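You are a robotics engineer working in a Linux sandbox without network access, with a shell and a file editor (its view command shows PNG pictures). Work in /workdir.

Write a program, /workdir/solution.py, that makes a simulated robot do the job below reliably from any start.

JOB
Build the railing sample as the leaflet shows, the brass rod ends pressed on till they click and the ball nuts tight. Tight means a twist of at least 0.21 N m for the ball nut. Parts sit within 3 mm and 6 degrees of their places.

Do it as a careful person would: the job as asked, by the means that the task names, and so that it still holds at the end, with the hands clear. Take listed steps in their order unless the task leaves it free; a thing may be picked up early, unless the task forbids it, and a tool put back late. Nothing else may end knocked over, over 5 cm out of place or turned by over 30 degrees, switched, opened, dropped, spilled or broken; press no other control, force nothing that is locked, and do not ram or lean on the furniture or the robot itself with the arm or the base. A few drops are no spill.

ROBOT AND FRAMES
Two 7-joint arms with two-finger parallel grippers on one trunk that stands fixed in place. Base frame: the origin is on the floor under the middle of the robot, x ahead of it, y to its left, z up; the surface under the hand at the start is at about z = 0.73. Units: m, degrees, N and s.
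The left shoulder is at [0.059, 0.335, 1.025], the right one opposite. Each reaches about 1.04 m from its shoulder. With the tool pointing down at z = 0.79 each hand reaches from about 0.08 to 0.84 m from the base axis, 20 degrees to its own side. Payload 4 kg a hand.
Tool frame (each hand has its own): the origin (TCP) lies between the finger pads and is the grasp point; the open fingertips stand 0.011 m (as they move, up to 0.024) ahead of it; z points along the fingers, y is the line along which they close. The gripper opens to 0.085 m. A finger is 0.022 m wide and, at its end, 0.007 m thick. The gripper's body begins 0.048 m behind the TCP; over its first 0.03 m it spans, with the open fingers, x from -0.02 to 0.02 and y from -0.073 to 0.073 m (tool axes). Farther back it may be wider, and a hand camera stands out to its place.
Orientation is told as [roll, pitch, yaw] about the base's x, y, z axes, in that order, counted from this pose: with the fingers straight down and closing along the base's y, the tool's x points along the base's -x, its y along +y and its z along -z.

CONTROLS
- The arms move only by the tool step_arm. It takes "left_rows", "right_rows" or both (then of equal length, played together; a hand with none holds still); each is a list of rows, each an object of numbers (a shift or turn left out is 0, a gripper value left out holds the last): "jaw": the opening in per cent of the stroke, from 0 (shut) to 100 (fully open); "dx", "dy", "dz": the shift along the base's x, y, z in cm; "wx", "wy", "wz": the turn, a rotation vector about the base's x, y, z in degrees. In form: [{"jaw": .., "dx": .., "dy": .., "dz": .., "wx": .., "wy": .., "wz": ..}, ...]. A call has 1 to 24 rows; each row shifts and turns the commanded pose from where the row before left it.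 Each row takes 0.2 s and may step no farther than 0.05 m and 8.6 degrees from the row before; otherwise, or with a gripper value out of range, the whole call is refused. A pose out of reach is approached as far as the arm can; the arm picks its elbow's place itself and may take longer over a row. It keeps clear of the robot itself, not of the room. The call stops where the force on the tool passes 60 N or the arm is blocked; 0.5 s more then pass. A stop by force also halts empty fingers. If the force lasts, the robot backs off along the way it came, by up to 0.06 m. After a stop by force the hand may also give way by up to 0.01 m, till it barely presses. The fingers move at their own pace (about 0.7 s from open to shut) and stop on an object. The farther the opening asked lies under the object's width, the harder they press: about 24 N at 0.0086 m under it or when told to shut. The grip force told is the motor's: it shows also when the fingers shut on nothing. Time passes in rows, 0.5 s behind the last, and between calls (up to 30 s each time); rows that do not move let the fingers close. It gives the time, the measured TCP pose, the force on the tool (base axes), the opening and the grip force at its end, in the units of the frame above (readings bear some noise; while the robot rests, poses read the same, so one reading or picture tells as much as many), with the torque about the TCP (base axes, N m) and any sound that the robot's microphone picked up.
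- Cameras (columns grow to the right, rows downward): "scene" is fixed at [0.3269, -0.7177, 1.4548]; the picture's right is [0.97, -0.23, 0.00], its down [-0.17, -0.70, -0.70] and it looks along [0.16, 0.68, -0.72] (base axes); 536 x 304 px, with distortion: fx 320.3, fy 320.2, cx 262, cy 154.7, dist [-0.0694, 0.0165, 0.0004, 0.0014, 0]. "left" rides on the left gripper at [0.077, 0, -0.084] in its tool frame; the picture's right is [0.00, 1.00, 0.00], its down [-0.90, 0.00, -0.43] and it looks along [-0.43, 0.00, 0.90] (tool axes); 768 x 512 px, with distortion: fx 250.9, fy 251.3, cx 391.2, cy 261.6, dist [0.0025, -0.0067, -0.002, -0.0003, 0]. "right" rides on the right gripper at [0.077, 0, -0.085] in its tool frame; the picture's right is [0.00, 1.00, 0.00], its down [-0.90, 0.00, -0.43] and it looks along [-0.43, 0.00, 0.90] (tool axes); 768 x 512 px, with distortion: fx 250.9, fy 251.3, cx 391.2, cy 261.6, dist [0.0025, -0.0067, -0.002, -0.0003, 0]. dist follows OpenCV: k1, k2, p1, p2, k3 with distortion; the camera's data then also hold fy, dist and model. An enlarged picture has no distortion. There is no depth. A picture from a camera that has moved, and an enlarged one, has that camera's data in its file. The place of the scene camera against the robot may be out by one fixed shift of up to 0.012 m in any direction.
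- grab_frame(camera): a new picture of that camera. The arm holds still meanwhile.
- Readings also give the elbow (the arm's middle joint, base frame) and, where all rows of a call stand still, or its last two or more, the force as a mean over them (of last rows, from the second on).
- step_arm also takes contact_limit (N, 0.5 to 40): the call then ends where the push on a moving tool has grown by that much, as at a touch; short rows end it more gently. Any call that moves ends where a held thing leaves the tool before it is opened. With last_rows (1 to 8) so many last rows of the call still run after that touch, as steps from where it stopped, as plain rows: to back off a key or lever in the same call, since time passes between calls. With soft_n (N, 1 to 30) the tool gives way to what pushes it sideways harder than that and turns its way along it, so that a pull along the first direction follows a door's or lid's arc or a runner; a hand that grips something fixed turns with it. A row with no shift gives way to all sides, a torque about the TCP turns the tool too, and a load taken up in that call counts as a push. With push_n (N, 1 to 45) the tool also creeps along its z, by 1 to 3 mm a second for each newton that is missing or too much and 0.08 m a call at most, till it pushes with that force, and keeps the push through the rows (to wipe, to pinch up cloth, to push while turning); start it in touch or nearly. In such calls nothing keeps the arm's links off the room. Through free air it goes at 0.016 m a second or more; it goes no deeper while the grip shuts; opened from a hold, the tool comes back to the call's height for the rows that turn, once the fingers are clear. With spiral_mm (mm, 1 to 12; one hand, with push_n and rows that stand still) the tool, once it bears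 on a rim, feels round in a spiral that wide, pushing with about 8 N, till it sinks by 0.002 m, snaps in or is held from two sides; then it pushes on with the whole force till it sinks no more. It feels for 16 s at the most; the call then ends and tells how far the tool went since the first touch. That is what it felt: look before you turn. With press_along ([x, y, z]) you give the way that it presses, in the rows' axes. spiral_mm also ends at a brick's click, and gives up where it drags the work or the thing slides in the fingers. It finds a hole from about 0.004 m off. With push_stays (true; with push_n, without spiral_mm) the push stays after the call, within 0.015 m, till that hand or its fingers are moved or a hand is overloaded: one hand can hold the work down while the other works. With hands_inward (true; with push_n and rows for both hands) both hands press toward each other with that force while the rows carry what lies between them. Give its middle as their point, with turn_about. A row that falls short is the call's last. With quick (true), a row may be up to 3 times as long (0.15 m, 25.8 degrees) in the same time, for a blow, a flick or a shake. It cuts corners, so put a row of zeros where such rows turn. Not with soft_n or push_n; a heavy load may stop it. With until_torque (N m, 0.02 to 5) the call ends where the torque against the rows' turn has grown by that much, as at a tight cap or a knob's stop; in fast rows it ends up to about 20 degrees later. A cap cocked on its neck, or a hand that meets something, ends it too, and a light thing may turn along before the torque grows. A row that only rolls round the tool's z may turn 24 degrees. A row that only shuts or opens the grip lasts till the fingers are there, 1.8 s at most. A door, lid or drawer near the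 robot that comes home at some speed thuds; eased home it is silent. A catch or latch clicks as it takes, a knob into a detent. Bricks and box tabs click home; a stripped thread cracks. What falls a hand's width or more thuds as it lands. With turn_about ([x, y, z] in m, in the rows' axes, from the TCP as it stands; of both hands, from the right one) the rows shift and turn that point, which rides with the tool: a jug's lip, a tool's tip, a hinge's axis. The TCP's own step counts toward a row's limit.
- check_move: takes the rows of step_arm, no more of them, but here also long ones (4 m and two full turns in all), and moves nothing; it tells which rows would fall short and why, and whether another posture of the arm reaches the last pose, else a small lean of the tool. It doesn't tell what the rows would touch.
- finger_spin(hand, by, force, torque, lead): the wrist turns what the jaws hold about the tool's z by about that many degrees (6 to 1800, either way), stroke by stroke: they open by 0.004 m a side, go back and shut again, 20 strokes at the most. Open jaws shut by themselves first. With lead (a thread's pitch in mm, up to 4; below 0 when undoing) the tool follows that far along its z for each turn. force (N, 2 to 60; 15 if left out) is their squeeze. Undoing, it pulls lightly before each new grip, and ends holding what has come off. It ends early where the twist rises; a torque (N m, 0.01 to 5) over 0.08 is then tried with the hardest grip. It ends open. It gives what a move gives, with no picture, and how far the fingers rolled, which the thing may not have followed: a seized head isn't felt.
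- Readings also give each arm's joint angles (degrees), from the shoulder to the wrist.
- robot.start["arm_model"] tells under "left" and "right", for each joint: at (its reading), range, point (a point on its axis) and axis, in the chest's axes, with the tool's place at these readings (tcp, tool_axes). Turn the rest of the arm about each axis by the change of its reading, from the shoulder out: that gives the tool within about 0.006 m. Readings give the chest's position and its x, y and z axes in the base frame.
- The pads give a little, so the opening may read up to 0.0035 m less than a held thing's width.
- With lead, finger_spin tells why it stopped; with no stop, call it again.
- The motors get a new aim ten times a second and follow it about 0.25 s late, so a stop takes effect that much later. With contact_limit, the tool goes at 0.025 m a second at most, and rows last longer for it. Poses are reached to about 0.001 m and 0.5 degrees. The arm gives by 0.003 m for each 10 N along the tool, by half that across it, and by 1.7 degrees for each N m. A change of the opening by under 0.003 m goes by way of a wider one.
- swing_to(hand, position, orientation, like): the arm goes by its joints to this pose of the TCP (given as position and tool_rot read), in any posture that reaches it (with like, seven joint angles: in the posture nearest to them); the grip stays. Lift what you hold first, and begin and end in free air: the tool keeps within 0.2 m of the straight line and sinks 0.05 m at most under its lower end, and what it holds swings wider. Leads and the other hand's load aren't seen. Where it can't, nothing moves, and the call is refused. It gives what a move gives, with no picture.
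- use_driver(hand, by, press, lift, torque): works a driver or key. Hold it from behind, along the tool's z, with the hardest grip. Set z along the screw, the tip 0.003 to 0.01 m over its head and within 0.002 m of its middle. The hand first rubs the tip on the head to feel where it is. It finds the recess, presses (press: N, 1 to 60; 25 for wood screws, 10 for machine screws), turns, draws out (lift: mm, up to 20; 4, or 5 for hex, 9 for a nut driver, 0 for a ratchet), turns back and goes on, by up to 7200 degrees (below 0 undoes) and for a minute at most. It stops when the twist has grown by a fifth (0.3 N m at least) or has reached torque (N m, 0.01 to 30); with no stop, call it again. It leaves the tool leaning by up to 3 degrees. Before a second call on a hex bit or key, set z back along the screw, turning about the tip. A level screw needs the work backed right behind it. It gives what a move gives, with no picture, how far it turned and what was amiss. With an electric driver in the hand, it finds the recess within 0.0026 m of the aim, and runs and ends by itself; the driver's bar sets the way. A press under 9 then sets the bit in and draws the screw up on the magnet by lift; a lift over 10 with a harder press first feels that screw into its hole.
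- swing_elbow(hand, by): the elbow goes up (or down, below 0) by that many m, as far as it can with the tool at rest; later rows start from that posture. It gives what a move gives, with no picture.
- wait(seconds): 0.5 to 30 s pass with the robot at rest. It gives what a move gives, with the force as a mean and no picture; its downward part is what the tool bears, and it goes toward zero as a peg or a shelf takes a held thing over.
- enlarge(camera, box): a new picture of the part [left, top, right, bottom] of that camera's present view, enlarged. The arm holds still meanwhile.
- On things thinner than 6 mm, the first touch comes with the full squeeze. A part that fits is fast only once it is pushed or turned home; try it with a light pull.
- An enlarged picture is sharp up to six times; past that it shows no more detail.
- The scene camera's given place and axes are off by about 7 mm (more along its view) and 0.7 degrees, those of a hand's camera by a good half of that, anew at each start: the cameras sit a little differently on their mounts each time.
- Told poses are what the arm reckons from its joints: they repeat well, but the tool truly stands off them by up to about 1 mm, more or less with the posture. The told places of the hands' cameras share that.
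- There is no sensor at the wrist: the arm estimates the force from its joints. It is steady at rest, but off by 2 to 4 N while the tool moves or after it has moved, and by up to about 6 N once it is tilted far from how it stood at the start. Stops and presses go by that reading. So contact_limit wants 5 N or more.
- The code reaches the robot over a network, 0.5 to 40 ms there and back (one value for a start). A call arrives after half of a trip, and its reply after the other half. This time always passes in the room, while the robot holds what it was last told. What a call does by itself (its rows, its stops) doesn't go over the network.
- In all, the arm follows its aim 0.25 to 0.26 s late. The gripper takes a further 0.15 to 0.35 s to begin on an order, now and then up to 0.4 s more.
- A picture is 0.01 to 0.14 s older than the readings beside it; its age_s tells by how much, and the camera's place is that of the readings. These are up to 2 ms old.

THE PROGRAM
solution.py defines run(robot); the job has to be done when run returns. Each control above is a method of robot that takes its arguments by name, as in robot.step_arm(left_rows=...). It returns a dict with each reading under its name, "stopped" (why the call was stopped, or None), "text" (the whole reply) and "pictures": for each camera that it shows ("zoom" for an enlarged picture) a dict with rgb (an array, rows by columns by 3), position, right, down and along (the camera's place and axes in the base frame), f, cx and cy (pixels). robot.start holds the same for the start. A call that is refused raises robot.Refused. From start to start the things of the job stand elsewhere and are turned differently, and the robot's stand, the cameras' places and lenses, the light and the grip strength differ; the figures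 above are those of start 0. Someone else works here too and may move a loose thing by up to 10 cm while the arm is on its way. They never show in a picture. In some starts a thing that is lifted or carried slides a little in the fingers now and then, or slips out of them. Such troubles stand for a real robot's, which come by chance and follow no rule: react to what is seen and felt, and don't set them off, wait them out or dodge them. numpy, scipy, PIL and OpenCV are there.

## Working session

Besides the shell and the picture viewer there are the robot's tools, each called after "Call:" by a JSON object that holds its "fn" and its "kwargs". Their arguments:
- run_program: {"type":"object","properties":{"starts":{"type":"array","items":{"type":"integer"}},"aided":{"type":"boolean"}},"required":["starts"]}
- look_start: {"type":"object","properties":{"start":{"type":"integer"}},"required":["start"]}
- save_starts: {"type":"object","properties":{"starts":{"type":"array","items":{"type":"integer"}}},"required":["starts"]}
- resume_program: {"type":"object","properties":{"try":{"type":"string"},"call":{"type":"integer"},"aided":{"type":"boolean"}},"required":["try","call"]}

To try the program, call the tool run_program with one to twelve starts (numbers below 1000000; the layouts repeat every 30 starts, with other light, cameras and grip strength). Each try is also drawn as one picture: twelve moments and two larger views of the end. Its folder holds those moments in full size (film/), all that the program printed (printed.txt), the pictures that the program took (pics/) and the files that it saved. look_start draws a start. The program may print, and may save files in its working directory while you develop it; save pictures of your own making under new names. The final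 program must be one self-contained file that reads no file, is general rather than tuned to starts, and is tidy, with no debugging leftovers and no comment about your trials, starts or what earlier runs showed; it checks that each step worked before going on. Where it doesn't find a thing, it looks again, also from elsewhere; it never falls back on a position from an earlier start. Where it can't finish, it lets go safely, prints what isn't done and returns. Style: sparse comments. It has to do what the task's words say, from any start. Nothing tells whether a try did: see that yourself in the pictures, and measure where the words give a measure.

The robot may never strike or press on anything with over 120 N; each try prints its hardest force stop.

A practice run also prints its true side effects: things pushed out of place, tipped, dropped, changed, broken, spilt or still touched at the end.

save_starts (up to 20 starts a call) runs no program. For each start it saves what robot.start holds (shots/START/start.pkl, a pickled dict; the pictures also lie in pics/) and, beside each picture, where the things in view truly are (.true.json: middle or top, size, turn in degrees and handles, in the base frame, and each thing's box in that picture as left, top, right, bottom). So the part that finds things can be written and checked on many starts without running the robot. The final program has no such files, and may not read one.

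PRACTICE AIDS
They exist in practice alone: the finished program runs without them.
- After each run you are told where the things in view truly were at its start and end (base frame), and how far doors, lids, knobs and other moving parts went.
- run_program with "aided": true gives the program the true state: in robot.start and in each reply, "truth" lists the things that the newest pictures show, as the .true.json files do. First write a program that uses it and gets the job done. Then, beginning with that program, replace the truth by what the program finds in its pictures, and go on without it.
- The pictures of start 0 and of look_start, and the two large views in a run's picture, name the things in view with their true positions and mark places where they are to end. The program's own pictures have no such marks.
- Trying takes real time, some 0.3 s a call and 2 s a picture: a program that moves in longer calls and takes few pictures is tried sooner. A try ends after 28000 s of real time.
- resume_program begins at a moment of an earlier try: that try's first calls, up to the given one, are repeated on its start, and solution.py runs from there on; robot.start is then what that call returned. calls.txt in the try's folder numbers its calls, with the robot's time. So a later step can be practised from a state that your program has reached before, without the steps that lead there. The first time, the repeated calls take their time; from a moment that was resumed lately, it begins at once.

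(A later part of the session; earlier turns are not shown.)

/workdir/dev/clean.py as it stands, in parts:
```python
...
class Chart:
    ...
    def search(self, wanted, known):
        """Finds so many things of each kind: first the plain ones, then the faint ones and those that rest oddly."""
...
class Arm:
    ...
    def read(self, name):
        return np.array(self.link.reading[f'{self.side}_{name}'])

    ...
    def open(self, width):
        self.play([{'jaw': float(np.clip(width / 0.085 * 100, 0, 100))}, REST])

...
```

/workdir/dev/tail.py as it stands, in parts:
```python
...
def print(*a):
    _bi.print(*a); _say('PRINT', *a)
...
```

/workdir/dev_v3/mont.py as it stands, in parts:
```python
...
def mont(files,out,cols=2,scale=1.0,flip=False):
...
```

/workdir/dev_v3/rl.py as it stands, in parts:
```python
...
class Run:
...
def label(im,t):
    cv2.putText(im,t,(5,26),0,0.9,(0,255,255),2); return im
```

```bash
cd /workdir; cat dev/tail.py dev/faults.py dev/rl.py dev/ed.py; ls runs | tail -30; ls dev
```

```text
# ---- development tail ----
import pickle as _pk, time as _tm, traceback as _tb, builtins as _bi
_LOG, _PH, _ST = [], [], {}
_f = open('log.txt', 'w')
_NAME = {'post': 'square post', 'rail': 'handrail', 'rod': 'cross rod', 'cover': 'square cover', 'washer': 'stepped washer', 'nut': 'ball nut', 'neck': 'brass neck', 'end': 'brass rod end'}
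np.set_printoptions(precision=1, suppress=True, linewidth=200)
def _say(*a):
    J = _ST.get('job')
    _bi.print(f"{J.link.reading['t']:6.0f} c{_ST.get('calls', 0)} p{len(_PH)}" if J else '', *a, file=_f, flush=True)
def print(*a):
    _bi.print(*a); _say('PRINT', *a)
def _err(kind, T):
    same = [u for u in _ST.get('truth', []) if u['name'] == _NAME.get(kind)]
    if not same: return ''
    c = apply(T, SHAPES[kind].middle); u = min(same, key=lambda u: np.linalg.norm(c - u['centre']))
    return f"err {(c - u['centre']) / MM} tilt {np.degrees(np.arccos(np.clip(T[2, 2], -1, 1))):.0f}/{u['tilt']}"
def _snap(J): return [(t.kind, t.T.copy()) for t in J.things]
def _wrap(owner, name, after):
    old = getattr(owner, name) if not isinstance(owner, dict) else owner[name]
    def new(*a, **k):
        pre = after(None, *a, **k) if after.__code__.co_varnames[0] == 'both' else None
        r = old(*a, **k)
        after((pre, r) if after.__code__.co_varnames[0] == 'both' else r, *a, **k)
        return r
    owner.__setitem__(name, new) if isinstance(owner, dict) else setattr(owner, name, new)
def _call(r, link, control, **k):
    _ST['calls'] = _ST.get('calls', 0) + 1
    if r.get('truth'): _ST['truth'] = r['truth']
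    extra = [l[:170] for l in r['text'].split('\n') if l.startswith(('heard', 'stopped')) and 'changed by as much' not in l or 'first touch' in l]
    if extra: _say('  reply', extra)
_wrap(Link, 'call', _call)
def _photo(v, arm, points):
    v.n = len(_PH); _PH.append(dict(side=arm.side, T=arm.T, op=float(arm.read('opening')), mount=arm.mount, told=v.told, f=v.f, centre=v.centre, truth=_ST.get('truth'), things=_snap(_ST['job']), call=_ST['calls']))
_wrap(Arm, 'photo', _photo)
def _weigh(r, views, kind, T, slant=0, close=False):
    if close and not _ST.get('study'):
        _say('  weigh', kind, [v.n for v in views], f'{r.score:.2f} moved', (r.middle - apply(T, r.shape.middle)) / MM, _err(kind, r.T))
        _LOG.append(('weigh', [v.n for v in views], kind, T, slant, r.T, r.score))
_wrap(globals(), 'weigh', _weigh)
def _study(both, views, thing, mat):
    _ST['study'] = both is None
    if both and both[1]:
        r = both[1]; _say('  study', thing.kind, [v.n for v in views], f'{r.score:.2f}', r.plain, _err(r.kind, r.T)); _LOG.append(('study', [v.n for v in views], thing.kind, thing.T, mat.plate.T, r.T, r.score))
_wrap(globals(), 'study', _study)
def _regrip(r, view, tool, thing):
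    d = r @ inv(thing.grip); c = thing.shape.middle
    _say('  regrip', thing.kind, view.n, 'shift', (apply(r, c) - apply(thing.grip, c)) / MM, 'turn', np.degrees(rotvec(d[:3, :3])), f'sup {support([view], thing.shape, tool @ thing.grip):.2f}>{support([view], thing.shape, tool @ r):.2f}', _err(thing.kind, tool @ r))
    _LOG.append(('regrip', [view.n], thing.kind, thing.grip, tool, r))
_wrap(globals(), 'regrip', _regrip)
def _gauge(both, J, arm, *a):
    if both is None: return J.plate.T.copy()
    old, v = both
    _say('  gauge', arm.side, v.n, 'moved', (J.plate.T - old)[:2, 3] / MM, f'yaw {np.degrees(J.plate.T[1, 0]):.2f} sup {support([v.among(J.others(J.plate))], J.plate.shape, J.plate.T):.2f}',
         *[f"top {(apply(t.T, [0, 0, .15]) - apply(J.place(*k), [0, 0, .15]))[:2] / MM}" for k, t in J.built.items() if k[0] == 'post'])
    _LOG.append(('gauge', [v.n], old, J.plate.T))
_wrap(Bench, 'gauge', _gauge)
_wrap(Bench, 'shown', lambda r, J, view, thing: (r > 0.2 or thing in J.things) and _say('  shown', thing.kind, view.n, f'{r:.2f}', _err(thing.kind, thing.T)))
_wrap(Job, 'advance', lambda r, J, arm, T, way, *a, **k: _say('  advance', r, f'gap {(T[:3, 3] - arm.T[:3, 3]) @ way / MM:.1f} off', (arm.T - T)[:3, 3] / MM, 'F', arm.read('wrist_force'), 'stop' * bool(J.link.reading['stopped'])))
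_wrap(Job, 'twist', lambda r, J, arm: _say(f'  twist {r:.2f}'))
_wrap(Job, 'squeeze', lambda r, J, way, d: _say(f'  squeeze {d / MM:.0f} gap {(J.left.T - J.right.T)[1, 3] / MM:.1f}', J.left.read('wrist_force')[1], J.right.read('wrist_force')[1]))
_wrap(Job, 'plan', lambda r, J, arm, thing, course, choices: _say('  plan', arm.side, thing.kind, f'aside {np.degrees(np.arccos(np.clip(course[0][0][2, 2], -1, 1))):.0f}' if course[0] and not course[2] else '', thing.middle / MM, r and (round(r.cost), round(float(np.degrees(np.arccos(np.clip(-r.grip.T[2, 2], -1, 1))))), len(r.options), round((r.grip.width + r.grip.gap) / MM), r.grip.proper)))
_wrap(Bench, 'hunt', lambda r, J, kind: _say('  hunt', kind, [(t.kind, round(t.score, 2), _err(t.kind, t.T)) for t in J.loose if t.kind == kind]))
_wrap(Bench, 'tune', lambda r, J, arm, plate: _say('  tune', arm.side, arm.mount[:3, 3] / MM, r[0] is not None and r[0][:3, 3] / MM, bool(r[1])))
_wrap(Bench, 'explore', lambda r, J: _say('  found', ' '.join(f'{t.kind}{t.score:.2f}' + '~' * (not t.plain) for t in J.loose), 'lacking', J.lacking()))
_wrap(Job, 'push_rod', lambda r, J, index, out=0: _say(f'  push_rod from {out / MM:.0f} to {r / MM:.1f}'))
_wrap(Job, 'thread', lambda r, J, index: _say('  threaded'))
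_wrap(Job, 'trace', lambda r, J, kind, index: _say('  traced', (kind, index) in J.built, kind in J.missed))
_wrap(Arm, 'unwind', lambda r, arm, *a: _say('  UNWIND', arm.side))
def _install(both, J, kind, index):
    if both is None:
        _say('INSTALL', kind, index, f'cpu {_tm.process_time():.0f}')
        if (kind, index) == _UNTIL: raise KeyboardInterrupt
    else: _pk.dump(dict(log=_LOG, photos=_PH, mat=J.mat.T), open('log.pkl', 'wb'))
_wrap(Job, 'install', _install)
_wrap(Job, '__init__', lambda r, J, robot: _ST.update(job=J))
_run = run
def run(robot):
    try: _run(robot)
    except KeyboardInterrupt: pass
    except Exception: _say(_tb.format_exc()); _bi.print(_tb.format_exc()[-600:])
    _say(f'END cpu {_tm.process_time():.0f}'); _pk.dump(dict(log=_LOG, photos=_PH, mat=_ST['job'].mat.T), open('log.pkl', 'wb'))
# ---- development: injected faults ----
_PLANS = {(0.288, 0.01): {('rod', 0): 'short', ('rod', 1): 0.12, ('rod', 2): 0.165, ('nut', 0): 'elbow'},
          (0.295, 0.245): {('cover', 0): 'perch', ('end', 0): 'hang', ('nut', 0): 'stud', ('nut', 1): 'twist'},
          (0.288, 0.06): {('rod', 0): 'carry', ('neck', 0): 'carry', ('rail', 0): 'carry', ('nut', 0): 'carry'},
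          (0.388, -0.09): {('rod', 1): 0.05, ('rod', 2): 'late', ('end', 1): 'late', ('washer', 0): 'late', ('neck', 1): 'late'},
          (0.468, 0.004): {('rod', 2): 'short', ('rail', 0): 'late', ('cover', 1): 'late'}}
def _fault(*names):
    f = _ST.get('plan', {}).get(_ST.get('key'))
    if f is not None and (f in names or float in names and isinstance(f, float)):
        del _ST['plan'][_ST['key']]; _say('FAULT', _ST['key'], f); return f
def _drop(arm):
    arm.play([{'jaw': min((arm.held.width + 0.012) / 0.085 * 100, 100)}, REST, REST])
def _before(owner, name, hook):
    old = getattr(owner, name)
    def new(*a, **k):
        r = hook(*a, **k)
        return old(*a, **k) if r is None else r
    setattr(owner, name, new)
def _setkey(J, kind, index):
    _ST['key'] = kind, index
    if 'plan' not in _ST:
        rail = [u['centre'] for u in J.link.robot.start.get('truth', []) if u['name'] == 'handrail']
        _ST['plan'] = next((dict(p) for xy, p in _PLANS.items() if rail and np.abs(np.subtract(rail[0][:2], xy)).max() < 0.004), {})
_before(Job, 'install', _setkey)
_follow0 = Arm.follow
def _follow(arm, path):
    if arm.held and _fault('carry'):
        _follow0(arm, path[:len(path) // 2 + 1]); _drop(arm)
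    r = _follow0(arm, path)
    if arm.held and _fault('late'): _drop(arm)
    return r
Arm.follow = _follow
def _enter(J, arm, D, way):
    f = _fault('short', 'perch', 'stud', float)
    if f == 'short': return J.advance(arm, shifted(D, -0.006 * way), way, 6 * MM, 0.0)
    if f == 'perch': arm.shift([0.0015, 0.001, -0.003])
    if isinstance(f, float): J.advance(arm, shifted(D, -way * (f - ROD_STOP)), way, 6 * MM, 0.0)
    if f: _drop(arm)
_before(Job, 'enter', _enter)
def _hang(r, J, arm, target, way, distance):
    if distance < 0.02 and abs(way[1]) > 0.9 and _fault('hang'):
        arm.shift(way * 0.0095, step=0.002, contact_limit=7); _drop(arm)
_wrap(Job, 'aim_at', _hang)
def _regrasp(J, arm):
    _ST['n'] = _ST.get('n', 0) + 1 if _ST['plan'].get(_ST['key']) in ('twist', 'elbow') else 0
    if _ST['n'] == 4:
        if _fault('twist'): raise Setback('injected')
        if _fault('elbow'):
            arm.open(0.05); T = arm.T; _say('  before', arm.read('joint angles'), arm.read('elbow') / MM)
            r = J.link.call('swing_elbow', hand=arm.side, by=0.03); _say('  after', arm.read('joint angles'), arm.read('elbow') / MM, (arm.T - T)[:3, 3] / MM, r['text'][:200])
_before(Job, 'regrasp', _regrasp)
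def _nuts(): return [(u['yaw'], u['centre'][2]) for u in _ST.get('truth', []) if u['name'] == 'ball nut' and u['centre'][2] > 0.9]
def _twist(J, arm):
    torques = []
    for _ in range(7):
        arm.play([{'wz': -6.0}] + [REST] * 3)
        torques.append(arm.read('wrist_torque')[2])
    _say('  twist', np.round(torques, 2).tolist(), 'grip', arm.read('grasp_force'), 'F', arm.read('wrist_force'), _nuts())
    if arm.read('opening') > 0.04:
        arm.roll(-100); arm.photo(J.built[_ST['key']].box(0.02)); _say('  nuts', _nuts())
        r = J.link.call('finger_spin', hand=arm.side, by=80, force=60, torque=1.0)
        arm.open(0.05); arm.photo(J.built[_ST['key']].box(0.02)); _say('  spin', r['text'][:160].replace('\n', ' | '), _nuts())
    return np.mean(torques[1:])
Job.twist = _twist
# load logs of real runs
import sys, pickle, glob
sys.path.insert(0,'/workdir/dev')
exec(open('/workdir/dev/dv.py').read())
for f in ('k_parts','k_find','k_arm','k_bench','k_job'): exec(open(f'/workdir/dev/{f}.py').read())
NAME = {'post': 'square post', 'rail': 'handrail', 'rod': 'cross rod', 'cover': 'square cover', 'washer': 'stepped washer', 'nut': 'ball nut', 'neck': 'brass neck', 'end': 'brass rod end'}
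class Run:
    def __init__(s,name):
        s.name=name; s.d=pickle.load(open(f'/workdir/runs/{name}/log.pkl','rb')); s.files=sorted(glob.glob(f'/workdir/runs/{name}/pics/*_zoom.png'),key=lambda f:int(f.split('/')[-1].split('_')[0])); s.log=s.d['log']; s.mat=s.d['mat']; s.ph=s.d['photos']
    def view(s,n,skip=None):
        e=s.ph[n]; T=e['told']; rgb=cv2.imread(s.files[n])[:,:,::-1]
        v=View(dict(position=T[:3,3],right=T[:3,0],down=T[:3,1],along=T[:3,2],f=e['f'],cx=e['centre'][0],cy=e['centre'][1],rgb=rgb),e['mount'],[(hand_shape(round(e['op']/MM)),e['T'])])
        v.n=n; v.tool=e['T']; v.things=[Thing(k,T) for k,T in e['things']]
        v.among([t for t in v.things if skip is None or np.linalg.norm(t.middle-skip)>0.012])
        return v
    def truth(s,n,kind,c):
        same=[u for u in s.ph[n]['truth'] or [] if u['name']==NAME.get(kind)]
        return min(same,key=lambda u:np.linalg.norm(c-u['centre'])) if same else None
def label(im,t):
    cv2.putText(im,t,(5,26),0,0.9,(0,255,255),2); return im
def sub(s,a,b,n=1):
    assert s.count(a)>=1,(a,s.count(a))
    assert n!=1 or s.count(a)==1,(a,s.count(a))
    return s.replace(a,b)
def between(s,a,b,new):
    i=s.index(a); j=s.index(b,i) if b else len(s); return s[:i]+new+s[j:]
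022_start3
022_start4
022_start5
022_start6
022_start7
022_start8
022_start9
023_start0
023_start1
023_start3
023_start9
024_start0
024_start1
024_start3
024_start4
024_start7
024_start9
025_start1
025_start2
025_start4
025_start5
025_start6
025_start7
025_start8
026_start30
026_start32
026_start33
026_start38
026_start39
026_start6
cal.pkl
cal_old.pkl
clean.py
dv.py
ed.py
faults.py
k_arm.py
k_bench.py
k_find.py
k_job.py
k_kin.py
k_parts.py
k_vis.py
lib.py
mk.sh
mock.py
mont.py
p1.py
p10.py
p11.py
p12.py
p13.py
p14.py
p2.py
p3.py
p4.py
p5.py
p6.py
p7.py
p8.py
p9.py
par.sh
pm.sh
probe2.py
probe3.py
probe_lib.py
rl.py
state.py
t_a.py
t_all.py
t_ba.py
t_cal.py
t_cal2.py
t_dims.py
t_dims2.py
t_drop.py
t_find.py
t_fing.py
t_fix.py
t_flip.py
t_holes.py
t_leaf.py
t_pinv.py
t_place.py
t_rg.py
t_rg2.py
t_rg3.py
t_route.py
t_shown.py
t_x.py
tail.py
x_rg.py
```

```bash
cd /workdir; grep -v '  plan\|  gauge\|squeeze' runs/026_start39/log.txt | cut -c1-165 | sed -n '/INSTALL rod 1/,$p' | head -150
```

```text
   480 c223 p54 INSTALL rod 1 cpu 64
   484 c225 p55   weigh rod [54] 0.58 moved [-0.6  0.5 -0. ] err [ 0.6  0.7 -0. ] tilt 90/90
   487 c228 p56   weigh rod [54, 55] 0.58 moved [-0.   1.2  0. ] err [0.6 1.9 0. ] tilt 90/90
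   492 c232 p56   advance True gap -0.5 off [ 0.   0.2 -0.5] F [ 1.6  1.2 -2.3] 
   497 c236 p57   regrip rod 56 shift [ 0.3 -0.3  0.1] turn [ 0.  -0.1  0.1] sup 0.45>0.55 err [-0.   2.  -0.1] tilt 90/90
   500 c239 p57 FAULT ('rod', 1) 0.05
   509 c241 p57   advance True gap -2.4 off [ 0.3 -2.4  0. ] F [ 1.4  2.9 -3.9] 
   511 c242 p57 PRINT rod 2: the rod slipped out
   531 c250 p59   shown rod 57 0.45 err [ 0.6 -0.  36.1] tilt 88/90
   531 c250 p59   shown rod 58 0.58 err [ 0.6 -0.  36.1] tilt 88/90
   531 c250 p59   shown rod 57 0.55 err [ 0.6 -0.1 33.8] tilt 90/90
   531 c250 p59   shown rod 58 0.67 err [ 0.6 -0.1 33.8] tilt 90/90
   531 c250 p59   shown rod 57 0.62 err [ 0.6 -0.  31.5] tilt 92/90
   531 c250 p59   shown rod 58 0.70 err [ 0.6 -0.  31.5] tilt 92/90
   531 c250 p59   shown rod 58 0.22 err [  0.6 -31.1   3.7] tilt 88/92
   531 c250 p59   shown rod 57 0.26 err [  0.6 -31.1   1.8] tilt 90/92
   531 c250 p59   shown rod 58 0.27 err [  0.6 -31.1   1.8] tilt 90/92
   531 c250 p59   shown rod 57 0.27 err [  0.6 -31.1  -0.1] tilt 92/92
   531 c250 p59   shown rod 58 0.30 err [  0.6 -31.1  -0.1] tilt 92/92
   531 c250 p59   shown rod 58 0.22 err [  0.6 -16.1   3.2] tilt 88/92
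   531 c250 p59   shown rod 57 0.27 err [  0.6 -16.1   1.8] tilt 90/92
   531 c250 p59   shown rod 58 0.28 err [  0.6 -16.1   1.8] tilt 90/92
   531 c250 p59   shown rod 57 0.28 err [  0.6 -16.1   0.3] tilt 92/92
   531 c250 p59   shown rod 58 0.29 err [  0.6 -16.1   0.3] tilt 92/92
   531 c250 p59   shown rod 57 0.23 err [ 0.7 -1.1  2.8] tilt 88/92
   531 c250 p59   shown rod 58 0.32 err [ 0.7 -1.1  2.8] tilt 88/92
   531 c250 p59   shown rod 57 0.35 err [ 0.7 -1.1  1.8] tilt 90/92
   531 c250 p59   shown rod 58 0.44 err [ 0.7 -1.1  1.8] tilt 90/92
   531 c250 p59   shown rod 57 0.47 err [ 0.7 -1.1  0.7] tilt 92/92
   531 c250 p59   shown rod 58 0.56 err [ 0.7 -1.1  0.7] tilt 92/92
   531 c250 p59   shown rod 57 0.21 err [ 0.7 13.9  2.4] tilt 88/92
   531 c250 p59   shown rod 58 0.30 err [ 0.7 13.9  2.4] tilt 88/92
   531 c250 p59   shown rod 57 0.29 err [ 0.7 13.9  1.8] tilt 90/92
   531 c250 p59   shown rod 58 0.35 err [ 0.7 13.9  1.8] tilt 90/92
   531 c250 p59   shown rod 57 0.29 err [ 0.7 13.9  1.2] tilt 92/92
   531 c250 p59   shown rod 58 0.38 err [ 0.7 13.9  1.2] tilt 92/92
   531 c250 p59   shown rod 58 0.32 err [ 0.7 28.9  2. ] tilt 88/92
   531 c250 p59   shown rod 57 0.24 err [ 0.7 28.9  1.8] tilt 90/92
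   531 c250 p59   shown rod 58 0.37 err [ 0.7 28.9  1.8] tilt 90/92
   531 c250 p59   shown rod 57 0.24 err [ 0.7 28.9  1.6] tilt 92/92
   531 c250 p59   shown rod 58 0.38 err [ 0.7 28.9  1.6] tilt 92/92
   531 c250 p59   shown rod 58 0.24 err [ 0.7 43.9  1.8] tilt 90/92
   531 c250 p59   shown rod 57 0.20 err [ 0.7 43.9  2. ] tilt 92/92
   531 c250 p59   shown rod 58 0.27 err [ 0.7 43.9  2. ] tilt 92/92
   531 c250 p59   shown rod 58 0.20 err [ 0.7 58.9  2.4] tilt 92/92
   531 c250 p59   shown rod 57 0.20 err [  0.8 133.9  -1. ] tilt 88/92
   531 c250 p59   shown rod 58 0.22 err [  0.8 133.9  -1. ] tilt 88/92
   531 c250 p59   shown rod 58 0.22 err [  0.8 133.9   1.8] tilt 90/92
   531 c250 p59   shown rod 58 0.23 err [  0.8 133.9   4.5] tilt 92/92
   531 c250 p59   traced True False
   551 c258 p59   advance False gap 39.3 off [ 0.7 39.3 -0.2] F [ 3.1  2.2 -2.6] stop
   551 c258 p59   push_rod from 180 to 39.3
   569 c269 p59   advance False gap 15.0 off [ 0.1 15.   1.8] F [ 0.6  1.4 -3.2] stop
   575 c274 p59   advance False gap 4.6 off [-0.2  4.6  3.6] F [-0.2  1.3 -1.9] stop
   580 c279 p59   advance False gap 15.4 off [ 0.4 15.4  0.6] F [ 0.3  2.2 -3.2] stop
   584 c283 p59   advance True gap -0.4 off [-0.3 -0.4  5.1] F [ 1.2  2.5 -3.4] 
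   587 c285 p59   threaded
   598 c291 p59   advance True gap -0.9 off [ 0.2 -0.9  0.4] F [0.6 5.2 0. ] 
   598 c291 p59   push_rod from 39 to -0.9
   609 c295 p60   shown rod 59 0.61 err [-0.1 -0.8  0.8] tilt 90/90
   609 c295 p60 INSTALL rod 2 cpu 70
   612 c297 p61   weigh rod [60] 0.59 moved [-1.8 -0.8 -0. ] err [-0.6 -0.2 -0. ] tilt 90/90
   623 c301 p62   weigh rod [60, 61] 0.55 moved [ 1.   2.3 -0.1] err [ 0.4  2.1 -0.1] tilt 90/90
   626 c303 p62   advance True gap 0.4 off [-0.  -0.3  0.4] F [ 2.7  1.5 -0.7] 
   632 c306 p62 FAULT ('rod', 2) late
   633 c307 p62   reply ['heard: thud']
   633 c307 p62 PRINT rod 3: the rod slipped out
   653 c315 p64   shown rod 63 0.77 err [ 0.9 -0.9 36.1] tilt 88/90
   653 c315 p64   shown rod 63 0.78 err [ 0.9 -1.  33.8] tilt 90/90
   653 c315 p64   shown rod 63 0.78 err [ 0.9 -0.9 31.5] tilt 92/90
   653 c315 p64   shown rod 63 0.51 err [ 0.9 14.1 35.7] tilt 88/90
   653 c315 p64   shown rod 63 0.50 err [ 0.9 14.  33.8] tilt 90/90
   653 c315 p64   shown rod 63 0.50 err [ 0.9 14.1 31.9] tilt 92/90
   653 c315 p64   shown rod 63 0.47 err [ 0.9 29.1 35.2] tilt 88/90
   653 c315 p64   shown rod 63 0.48 err [ 0.9 29.  33.8] tilt 90/90
   653 c315 p64   shown rod 63 0.46 err [ 0.9 29.1 32.3] tilt 92/90
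   653 c315 p64   shown rod 63 0.41 err [ 0.9 44.1 34.8] tilt 88/90
   653 c315 p64   shown rod 63 0.40 err [ 0.9 44.  33.8] tilt 90/90
   653 c315 p64   shown rod 63 0.39 err [ 0.9 44.1 32.7] tilt 92/90
   653 c315 p64   shown rod 63 0.39 err [ 0.8 59.1 34.4] tilt 88/90
   653 c315 p64   shown rod 63 0.41 err [ 0.8 59.  33.8] tilt 90/90
   653 c315 p64   shown rod 63 0.40 err [ 0.8 59.1 33.2] tilt 92/90
   653 c315 p64   shown rod 63 0.32 err [ 0.8 74.  34. ] tilt 88/90
   653 c315 p64   shown rod 63 0.30 err [ 0.8 74.  33.8] tilt 90/90
   653 c315 p64   shown rod 63 0.33 err [ 0.8 74.  33.6] tilt 92/90
   653 c315 p64   shown rod 63 0.23 err [ 0.8 89.  33.5] tilt 88/90
   653 c315 p64   shown rod 63 0.23 err [ 0.8 89.  33.8] tilt 90/90
   653 c315 p64   shown rod 63 0.27 err [ 0.8 89.  34. ] tilt 92/90
   653 c315 p64   traced True False
   674 c323 p64   advance True gap -1.4 off [-0.  -1.4 -0.1] F [ 2.1  2.9 -1.8] 
   674 c323 p64   push_rod from 180 to -1.4
   684 c327 p65   shown rod 64 0.05 err [-0.3 -0.8 33.8] tilt 90/90
   692 c330 p66   shown rod 65 0.74 err [ 0.9 -1.1 33.8] tilt 90/90
   692 c330 p66 INSTALL end 0 cpu 74
   704 c335 p68   weigh end [67] 1.11 moved [-0.7 -0.3 -0. ] err [ 0.4 -0.5  0.5] tilt 0/0
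   708 c338 p69   weigh end [67, 68] 1.13 moved [-0.1  0.   0. ] err [ 0.3 -0.5  0.6] tilt 0/0
   712 c341 p69   advance True gap 0.0 off [ 0.  -0.3  0. ] F [ 1.1 -0.4  1.5] 
   735 c350 p69   advance True gap 0.2 off [-0.3  0.2  0.8] F [ 0.5  5.7 -1.5] 
   735 c350 p69   push_rod from 10 to 0.2
   735 c351 p70   regrip end 69 shift [-3.4  0.3  2.3] turn [-0.   0.3 -0. ] sup 0.74>1.04 err [ 0.8  1.2 -2.2] tilt 90/95
   745 c357 p70   reply ['the right tool went since the first touch: [-0.0016, 0.0093, -0.002]', 'heard: snap', 'stopped in row 2 (right hand): it sank and bears aga
   761 c365 p71   shown end 70 0.63 err [ 2.1 -0.9  0.8] tilt 90/90
   761 c365 p71 INSTALL end 1 cpu 77
   763 c367 p72   weigh end [71] 0.98 moved [-3.8 -1.5 -0. ] err [ 0.8 -0.5  0.6] tilt 0/0
   767 c370 p73   weigh end [71, 72] 1.06 moved [0.  0.1 0.1] err [ 0.8 -0.4  0.7] tilt 0/0
   771 c373 p73   advance True gap 0.2 off [ 0.5 -0.3  0.2] F [ 0.  -0.3 -0.3] 
   784 c377 p73 FAULT ('end', 1) late
   785 c378 p73 PRINT end 2: the end slipped out
   800 c385 p75   shown end 74 0.26 err [ 1.3 -0.9 33.8] tilt 90/90
   800 c385 p75   traced False True
   812 c392 p78   hunt end [('end', np.float64(0.59), 'err [  41.  -341.6  -16. ] tilt 87/90'), ('end', np.float64(0.67), 'err [1.3 1.5 0. ] tilt 87/90')]
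   830 c399 p81   study end [78, 79, 80] 0.96 True err [ 1.1 -0.3 -0. ] tilt 90/90
   835 c401 p82   weigh end [81] 0.91 moved [-0.5  0.4  0. ] err [ 0.5  0.1 -0. ] tilt 90/90
   843 c405 p83   weigh end [81, 82] 1.02 moved [ 0.2 -0.   0.1] err [0.8 0.1 0. ] tilt 90/90
   848 c409 p83   advance True gap 0.3 off [-0.2 -0.4  0.3] F [ 1.6 -0.3  0.6] 
   861 c416 p83   advance True gap 0.3 off [ 1.1  0.3 -0.3] F [ 0.9  7.  -1.7] 
   861 c416 p83   push_rod from 10 to 0.3
   861 c417 p84   regrip end 83 shift [-0.8  0.4 -0.1] turn [-0. -0. -0.] sup 0.85>1.04 err [ 0.4 -0.7 -0.1] tilt 90/90
   866 c421 p84   reply ['heard: snap']
   880 c429 p85   shown end 84 0.65 err [0.5 0.1 0.8] tilt 90/90
   880 c429 p85 INSTALL end 2 cpu 88
   892 c435 p88   study end [85, 86, 87] 0.95 False err [  41.5 -376.5  -66.8] tilt 106/90
   906 c442 p91   study end [88, 89, 90] 0.94 False err [  41.4 -376.3  -67.4] tilt 104/90
   914 c445 p92   weigh end [88, 89, 90, 91] 0.94 moved [ 0.   0.1 -0. ] err [  41.4 -376.2  -67.4] tilt 104/90
   919 c449 p92   advance True gap 1.1 off [-0.5 -0.3  1.1] F [-1.7  0.4  0.3] 
   931 c454 p93   regrip end 92 shift [-1.3  0.4 -0.3] turn [-0.  -0.1 -0. ] sup 0.54>1.05 err [ -53.9 -254.3  -28.3] tilt 0/90
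   932 c455 p93 PRINT end 3: the end slipped out
   935 c457 p93   traced False True
   944 c463 p96   hunt end [('end', np.float64(0.77), 'err [ -54.4 -256.   -55.5] tilt 0/90')]
   952 c467 p98   weigh end [97] 1.11 moved [-0.4  0.2 -0. ] err [ -54.8 -255.8  -55.5] tilt 0/90
   956 c470 p99   weigh end [97, 98] 1.13 moved [-0.   0.1  0. ] err [ -54.8 -255.7  -55.5] tilt 0/90
   960 c473 p99   advance True gap 0.1 off [-0.1 -0.4  0.1] F [-0.9 -1.2 -1.7] 
   981 c482 p99   advance True gap -2.9 off [-0.3 -2.9 -0.1] F [ 2.8  2.1 -1.6] 
   981 c482 p99   push_rod from 10 to -2.9
   981 c483 p100   regrip end 99 shift [-0.8  0.5  0.1] turn [-0. -0.  0.] sup 0.59>0.92 err [ -0.6 -35.6  32.5] tilt 90/90
  1004 c503 p100   advance True gap -2.2 off [-1.  -2.2  0.1] F [-0.2  5.8 -2.4] 
  1004 c503 p100   push_rod from 10 to -2.2
  1004 c504 p101   regrip end 100 shift [-0.1 -0.5  0. ] turn [ 0. -0. -0.] sup 0.80>0.97 err [ -0.6 -32.2  33.8] tilt 90/90
  1020 c519 p101 PRINT end 3: the end would not click
  1039 c526 p102   regrip end 101 shift [-0.1  0.5  0.7] turn [-0. -0.  0.] sup 0.90>1.08 err [  46.6 -121.5  -31.9] tilt 0/90
  1044 c531 p102   advance True gap 0.1 off [ 0.3 -0.4  0.1] F [-3.3 -0.2  0.7] stop
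  1047 c533 p102   traced False False
  1056 c537 p104   weigh end [103] 1.04 moved [ 1.3  0.5 -0. ] err [  47.2 -121.   -55.4] tilt 0/90
  1060 c540 p105   weigh end [103, 104] 1.12 moved [0.1 0.4 0.1] err [  47.3 -120.6  -55.3] tilt 0/90
  1063 c542 p105   advance True gap 0.5 off [-0.2 -0.8  0.5] F [-0.7 -0.5 -0.8] 
  1082 c550 p105   advance True gap -2.5 off [ 0.4 -2.5  0.1] F [ 1.   2.9 -3.2] 
  1082 c550 p105   push_rod from 10 to -2.5
  1082 c551 p106   regrip end 105 shift [-0.6  0.3  0.1] turn [-0. -0.  0.] sup 0.69>0.94 err [  0.4 -35.6  34.2] tilt 90/90
  1104 c570 p106   advance True gap -3.2 off [-0.1 -3.2 -0.7] F [-0.3  2.8 -0.9] 
  1104 c570 p106   push_rod from 10 to -3.2
```

```bash
cd /workdir; grep -v '  plan\|  gauge\|squeeze\|shown' runs/026_start39/log.txt | cut -c1-165 | sed -n '/ 1104 c570/,$p' | grep -v 'weigh\|advance' | head -90
```

```text
  1104 c570 p106   push_rod from 10 to -3.2
  1104 c571 p107   regrip end 106 shift [-0.4 -0.2  0.1] turn [ 0. -0. -0.] sup 0.79>0.95 err [  1.3 -30.2  33.5] tilt 90/90
  1121 c586 p107 PRINT end 3: the end would not click
  1143 c593 p108   regrip end 107 shift [0.  0.4 0.5] turn [-0. -0.  0.] sup 0.82>1.02 err [  47.2 -122.2  -31.9] tilt 0/90
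  1150 c600 p108   traced False False
  1187 c619 p111   push_rod from 10 to -2.4
  1187 c620 p112   regrip end 111 shift [-0.8  0.3 -0. ] turn [-0. -0.  0.] sup 0.66>0.99 err [  0.1 -36.5  32. ] tilt 90/90
  1208 c638 p112   push_rod from 10 to -3.1
  1208 c639 p113   regrip end 112 shift [-0.3  0.2  0.2] turn [ 0. -0. -0.] sup 0.88>0.92 err [  0.5 -29.6  33.1] tilt 90/90
  1225 c654 p113 PRINT end 3: the end would not click
  1241 c661 p114   regrip end 113 shift [-0.3  0.1  0.5] turn [-0. -0.  0.] sup 1.03>1.02 err [  44.6 -122.7  -31.1] tilt 0/90
  1249 c668 p114   traced False False
  1285 c687 p117   push_rod from 10 to -3.6
  1285 c688 p118   regrip end 117 shift [-0.6  0.4 -0.1] turn [-0. -0. -0.] sup 0.58>0.95 err [  1.4 -34.1  32.5] tilt 90/90
  1308 c707 p118   push_rod from 10 to 4.6
  1308 c707 p118 PRINT end 3: the rod is not home
  1326 c714 p119   regrip end 118 shift [-0.2  0.1  0.5] turn [-0. -0.  0.] sup 1.06>1.06 err [  47.6 -137.7  -30.6] tilt 0/90
  1333 c721 p119   traced False False
  1369 c740 p122   push_rod from 10 to 0.3
  1369 c741 p123   regrip end 122 shift [-0.4  0.5 -0.1] turn [-0. -0.  0.] sup 0.80>1.03 err [  1.  -39.5  33.3] tilt 90/90
  1393 c762 p123   push_rod from 10 to 15.0
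  1393 c762 p123 PRINT end 3: the rod is not home
  1414 c769 p124   regrip end 123 shift [-0.2  0.3  0.5] turn [-0. -0.  0.] sup 1.00>1.04 err [  48.3 -134.6  -30.5] tilt 0/90
  1422 c776 p124   traced False False
  1458 c796 p127   push_rod from 10 to 21.0
  1458 c796 p127 PRINT end 3: the rod is not home
  1474 c802 p128   regrip end 127 shift [-0.9  0.7  0. ] turn [-0. -0.  0.] sup 0.46>1.02 err [  46.8 -150.9  -30.4] tilt 0/90
  1482 c809 p128   traced False False
  1503 c822 p131 PRINT end 3: the end slipped out
  1507 c825 p131   traced False True
  1516 c831 p134   hunt end [('end', np.float64(0.8), 'err [  45.9 -150.8  -55.4] tilt 0/90')]
  1537 c843 p137   reply ['stopped in row 14 (right hand): the held thing left the tool; the commanded pose is now the measured one']
  1537 c843 p137 PRINT end 3: the end slipped out
  1540 c845 p137   traced False True
  1549 c851 p140   hunt end [('end', np.float64(0.49), 'err [  64.7 -140.9  -55.4] tilt 0/90')]
  1591 c874 p144   push_rod from 10 to 22.0
  1591 c874 p144 PRINT end 3: the rod is not home
  1607 c880 p145   regrip end 144 shift [-1.1 -0.   0.3] turn [-0. -0.  0.] sup 0.48>0.59 err [  45.8 -158.   -30.9] tilt 0/90
  1616 c887 p145   traced False False
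  1664 c912 p150   push_rod from 10 to 20.3
  1664 c912 p150 PRINT end 3: the rod is not home
  1680 c918 p151   regrip end 150 shift [ 0.1 -0.1  0.1] turn [ 0.  0. -0.] sup 0.24>0.26 err [  51.  -170.7  -30.7] tilt 0/90
  1688 c925 p151   traced False False
  1729 c947 p155   push_rod from 10 to -2.7
  1729 c948 p156   regrip end 155 shift [0.1 0.6 0.1] turn [-0.  0.  0.] sup 0.05>0.13 err [  3.5 -34.8  33.2] tilt 90/90
  1752 c968 p156   push_rod from 10 to -3.1
  1752 c969 p157   regrip end 156 shift [-5.5  0.3  2.7] turn [-0.   0.4  0. ] sup 0.27>0.39 err [  3.  -29.   27.9] tilt 90/90
  1768 c984 p157 PRINT end 3: the end would not click
  1768 c984 p157 PRINT end 3 could not be fitted
  1785 c991 p158   regrip end 157 shift [0.1 0.2 0. ] turn [-0.  0.  0.] sup 0.34>0.35 err [  51.2 -109.   -28.9] tilt 0/90
  1797 c999 p158 PRINT not done: end 3, neck 1, neck 2, rail 1, washer 1, washer 2, nut 1, nut 2
  1797 c999 p158 END cpu 149
```

```bash
cd /workdir; grep -v '  gauge\|squeeze\|shown' runs/026_start39/log.txt | cut -c1-165 | sed -n '/ 1549 c851/,/1729 c948/p' | head -60; cat dev/mont.py; cat dev/dv.py | head -40
```

```text
  1549 c851 p140   hunt end [('end', np.float64(0.49), 'err [  64.7 -140.9  -55.4] tilt 0/90')]
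  1549 c851 p140   plan right end  [ 591.7 -299.9  752.6] (0, 30, 11, 36, True)
  1556 c855 p142   weigh end [141] 0.70 moved [-0.5 -0.8 -0. ] err [  64.2 -141.7  -55.4] tilt 0/90
  1560 c857 p143   weigh end [141, 142] 0.76 moved [-0.  -0.4 -0. ] err [  64.6 -141.3  -55.4] tilt 0/90
  1560 c857 p143   plan right end  [ 591.6 -300.3  752.6] (0, 30, 10, 36, True)
  1564 c860 p144   weigh end [141, 142, 143] 0.73 moved [ 1.   0.6 -0. ] err [  65.6 -140.7  -55.4] tilt 0/90
  1570 c864 p144   advance True gap -0.2 off [-0.9  0.4 -0.2] F [-2.5 -0.8 -0.2] 
  1591 c874 p144   advance False gap 22.0 off [-0.2 22.   0.1] F [-0.4  3.5 -2.3] stop
  1591 c874 p144   push_rod from 10 to 22.0
  1591 c874 p144 PRINT end 3: the rod is not home
  1607 c880 p145   regrip end 144 shift [-1.1 -0.   0.3] turn [-0. -0.  0.] sup 0.48>0.59 err [  45.8 -158.   -30.9] tilt 0/90
  1613 c885 p145   advance True gap 0.3 off [-0.  -0.2  0.3] F [-2.2  0.2 -0.1] stop
  1616 c887 p145   traced False False
  1616 c887 p145   plan right end  [ 574.  -310.5  752.6] (0, 30, 9, 36, True)
  1625 c891 p147   weigh end [146] 0.67 moved [0.7 0.3 0. ] err [  48.7 -156.2  -55.4] tilt 0/90
  1628 c893 p148   weigh end [146, 147] 0.70 moved [ 0.7 -0.6 -0. ] err [  48.7 -157.1  -55.4] tilt 0/90
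  1632 c895 p149   weigh end [146, 147, 148] 0.73 moved [ 1.7  0.3 -0. ] err [  49.7 -156.2  -55.4] tilt 0/90
  1632 c895 p149   plan right end  [ 575.7 -310.2  752.6] (0, 30, 10, 36, True)
  1635 c898 p150   weigh end [146, 147, 148, 149] 0.69 moved [ 0.2  0.  -0. ] err [  49.9 -156.1  -55.4] tilt 0/90
  1640 c901 p150   advance True gap -0.7 off [-0.1 -0.4 -0.7] F [-0.8 -0.2  0.9] 
  1664 c912 p150   advance False gap 20.3 off [ 0.6 20.3  0. ] F [ 0.2  4.7 -3.7] stop
  1664 c912 p150   push_rod from 10 to 20.3
  1664 c912 p150 PRINT end 3: the rod is not home
  1680 c918 p151   regrip end 150 shift [ 0.1 -0.1  0.1] turn [ 0.  0. -0.] sup 0.24>0.26 err [  51.  -170.7  -30.7] tilt 0/90
  1685 c923 p151   advance True gap -0.1 off [-0.4  0.5 -0.1] F [-3.3 -0.2  3.8] 
  1688 c925 p151   traced False False
  1688 c925 p151   plan right end  [ 574.  -310.5  752.6] (0, 30, 10, 36, True)
  1700 c931 p154   weigh end [153] 0.87 moved [-0.2 -1.5 -0. ] err [  49.8 -172.   -55.4] tilt 0/90
  1700 c931 p154   plan right end  [ 573.8 -312.   752.6] (0, 30, 11, 36, True)
  1705 c934 p155   weigh end [153, 154] 0.72 moved [ 0.3  0.1 -0. ] err [  50.1 -171.9  -55.4] tilt 0/90
  1710 c938 p155   advance True gap -0.1 off [-0.3 -0.5 -0.1] F [-1.8 -0.8 -1.9] 
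  1729 c947 p155   advance True gap -2.7 off [ 0.1 -2.7  0.2] F [-0.2  2.5 -4.1] 
  1729 c947 p155   push_rod from 10 to -2.7
  1729 c948 p156   regrip end 155 shift [0.1 0.6 0.1] turn [-0.  0.  0.] sup 0.05>0.13 err [  3.5 -34.8  33.2] tilt 90/90
import sys,cv2,numpy as np,os
def mont(files,out,cols=2,scale=1.0,flip=False):
    ims=[]
    for f in files:
        im=cv2.imread(f) if isinstance(f,str) else f
        if flip: im=im[::-1,::-1].copy()
        im=cv2.resize(im,(int(768*scale),int(768*scale*im.shape[0]/im.shape[1])),interpolation=cv2.INTER_AREA)
        if isinstance(f,str): cv2.putText(im,os.path.basename(f)[:-4],(5,16),0,0.5,(0,255,255),1)
        ims.append(im)
    h=max(i.shape[0] for i in ims)
    ims=[np.pad(i,((0,h-i.shape[0]),(0,0),(0,0))) for i in ims]
    while len(ims)%cols: ims.append(np.zeros_like(ims[0]))
    cv2.imwrite(out,np.vstack([np.hstack(ims[i:i+cols]) for i in range(0,len(ims),cols)]))
if __name__=='__main__':
    mont(sys.argv[4:],'/workdir/pics/m.png',int(sys.argv[1]),float(sys.argv[2]),sys.argv[3]=='f')
import sys, pickle, time
sys.path.insert(0,'/workdir/dev')
from mont import mont
for f in ('k_kin','k_vis'): exec(open(f'/workdir/dev/{f}.py').read())
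np.set_printoptions(precision=3,suppress=True,linewidth=180)
def draw(view,items,crop=None,count=600):
    im=view.rgb[:,:,::-1].copy(); im=(255*(im/255.)**0.75).astype('u1')
    k=1
    if crop is not None:
        uv=view.project(crop); lo,hi=uv.min(0),uv.max(0); c=(lo+hi)/2; h=max((hi-lo)[0]/1.5,(hi-lo)[1])*0.6
        k=256/h; o=c-[1.5*h,h]
        im=cv2.warpAffine(im,np.array([[k,0,-o[0]*k],[0,k,-o[1]*k]]),(768,512),flags=cv2.INTER_CUBIC)
    else: o=np.zeros(2)
    for shape,T in items:
        p,n,_=view.outline(shape,T,count)
        for u in (view.project(apply(T,p))-o)*k: cv2.circle(im,tuple(np.round(u*16).astype(int).tolist()),12,(0,255,0),-1,cv2.LINE_AA,4)
    return im
def verts(S): return np.vstack([S.marks.reshape(-1,3)]+S.bodies)
def locate_on(S,points):
    """for every point: two vertex indices and a fraction (dev only)"""
    Vv=verts(S); nm=len(S.marks)
    pairs=[np.arange(2*nm).reshape(-1,2)]+S._hulls
    P=np.vstack(pairs); a,b=Vv[P[:,0]],Vv[P[:,1]]; d=b-a
    t=np.clip(np.einsum('nsk,sk->ns',points[:,None]-a,d)/np.maximum((d*d).sum(1),1e-14),0,1)
    e=np.linalg.norm(a+t[...,None]*d-points[:,None],axis=2); k=e.argmin(1)
    return P[k],t[np.arange(len(k)),k]
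def hulls(S,eye):
    off=2*len(S.marks); out=[]
    for body in S.bodies:
        ahead = unit(body.mean(axis=0) - eye)
        side = unit(np.cross(ahead, np.eye(3)[np.argmin(np.abs(ahead))]))
        rays = (body - eye) @ np.array([side, np.cross(ahead, side), ahead]).T
        h = cv2.convexHull((1000 * rays[:, :2] / rays[:, 2:]).astype(np.float32), returnPoints=False).ravel()+off
        out.append(np.c_[h,np.roll(h,-1)]); off+=len(body)
    S._hulls=out
def fitdims(views,make,dims,model,sigma,reaches,dsig=2.0,count=700):
    names=list(dims); d0=np.array([dims[n] for n in names],float); n=len(sigma)
    sig=np.r_[sigma,np.ones(len(d0))*dsig]; x=np.zeros(len(sig))
    for reach in reaches:
        d=d0+(x*sig)[n:]; S=make(**dict(zip(names,d))); V0=verts(S)
```

```bash
cd /workdir; cat > /tmp/a.py <<'E'
exec(open('/workdir/dev/rl.py').read())
r=Run('026_start39')
ims=[]
for n in (136,141,143,144,146,148,150,153,155):
    im=cv2.imread(r.files[n]); ims.append(label(im,str(n)))
mont(ims,'/workdir/pics/m.png',3,0.55)
E
python /tmp/a.py
```

```text
(no output)
```

View /workdir/pics/m.png

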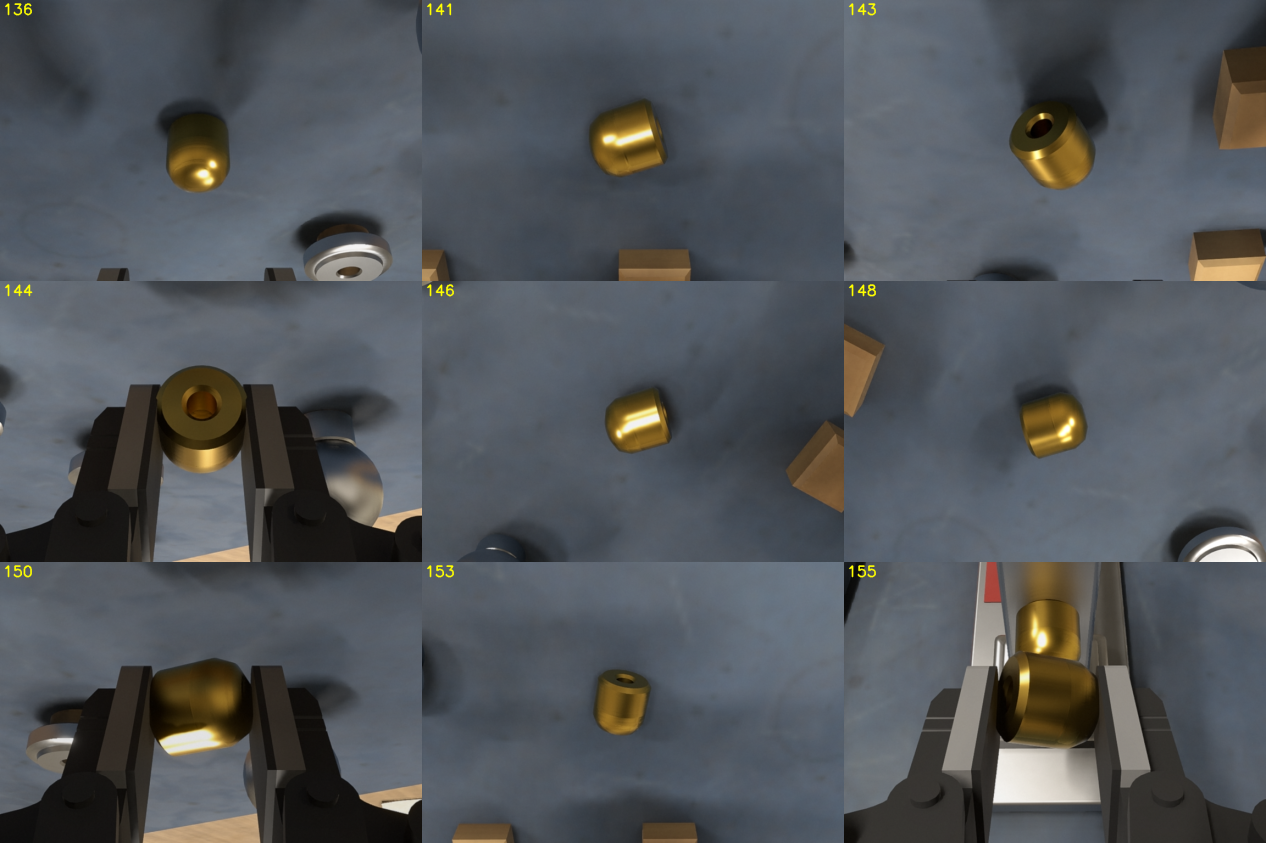

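```bash
cd /workdir; cat dev/t_shown.py; grep -h 'slipped out' runs/02[2-5]*/log.txt | awk '{print $(NF-2)}' | sort | uniq -c; python - <<'E'
import glob,re,collections,numpy as np
S=collections.defaultdict(list)
for f in sorted(glob.glob('/workdir/runs/02[4-6]*/log.txt')):
    for l in open(f):
        m=re.search(r'weigh (\w+) \[(\d+)\] ([\d.]+) ',l)
        if m: S[m[1]].append(float(m[3]))
for k,v in S.items(): print(k,len(v),np.percentile(v,[0,5,10,25,50,100]).round(2))
S=collections.defaultdict(list)
for f in sorted(glob.glob('/workdir/runs/02[4-6]*/log.txt')):
    for l in open(f):
        m=re.search(r'regrip (\w+) .*sup ([-\d.]+)>([-\d.]+) ',l)
        if m: S[m[1]].append(float(m[3]))
for k,v in S.items(): print('regrip',k,len(v),np.sort(v)[:8],np.median(v))
E
grep -n 'missed the rod' runs/026_start38/log.txt | head -3; sed -n 1,3p runs/026_start38/calls.txt
```

```text
exec(open('/workdir/dev/rl.py').read())
class B(Bench):
    def __init__(s): s.fixtures=[];s.loose=[];s.built={}
order=[(k,i) for k,c in PARTS.items() for i in range(c)]
res={}
for name in sys.argv[1:]:
    R=Run(name)
    gs=[e for e in R.log if e[0]=='gauge']
    for e in gs:
        n=e[1][0]; v=R.view(n); b=B(); b.plate=Thing('plate',e[3]); b.fixtures=[b.plate]
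        tr=R.ph[n]['truth']
        first=True
        for kind,i in order:
            T=b.place(kind,i); th=Thing(kind,T); u=R.truth(n,kind,th.middle)
            there=u is not None and np.linalg.norm(th.middle-u['centre'])<0.006
            if kind=='end' and i==1 and not there and any(k=='end' and np.linalg.norm(U[:3,3]-T[:3,3])<.005 for k,U in R.ph[n]['things']): there=True
            if there: b.built[kind,i]=th; last=(kind,i)
            else:
                res.setdefault((kind,0),[]).append(round(b.shown(v,th),2)); break
        if b.built: res.setdefault((last[0],1),[]).append(round(b.shown(v,b.built[last]),2))
for k in sorted(res): print(k,sorted(res[k]))
      4 cover
      3 end
      3 nut
      4 post
      1 washer
post 40 [0.4  0.44 0.47 0.52 0.57 0.74]
cover 46 [0.04 0.27 0.34 0.68 0.76 0.93]
rod 76 [0.28 0.42 0.44 0.49 0.54 0.71]
end 63 [0.56 0.67 0.77 0.89 0.98 1.13]
neck 26 [0.68 0.76 0.84 0.9  0.97 1.16]
rail 13 [0.25 0.49 0.67 0.75 0.78 0.92]
washer 25 [0.05 0.5  0.55 0.67 0.72 0.86]
nut 25 [0.38 0.45 0.46 0.49 0.61 0.83]
regrip post 38 [0.32 0.35 0.4  0.43 0.43 0.45 0.46 0.46] 0.57
regrip cover 35 [0.3  0.62 0.63 0.64 0.64 0.67 0.68 0.68] 0.73
regrip rod 64 [0.38 0.38 0.44 0.46 0.47 0.47 0.48 0.49] 0.55
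regrip end 90 [0.13 0.26 0.33 0.35 0.36 0.39 0.41 0.43] 0.965
regrip neck 22 [0.39 0.63 0.66 0.66 0.72 0.74 0.77 0.81] 0.89
regrip rail 11 [0.64 0.64 0.66 0.67 0.68 0.69 0.69 0.7 ] 0.69
regrip washer 23 [0.52 0.57 0.57 0.58 0.59 0.6  0.62 0.65] 0.71
regrip nut 24 [0.36 0.43 0.48 0.49 0.51 0.51 0.53 0.57] 0.61
120:   487 c268 p61 PRINT rod 3: the fingers missed the rod
129:   521 c290 p67 PRINT rod 3: the fingers missed the rod
138:   555 c311 p73 PRINT rod 3: the fingers missed the rod
1 2.9 s step_arm
2 3.8 s step_arm
3 5.2 s step_arm
```

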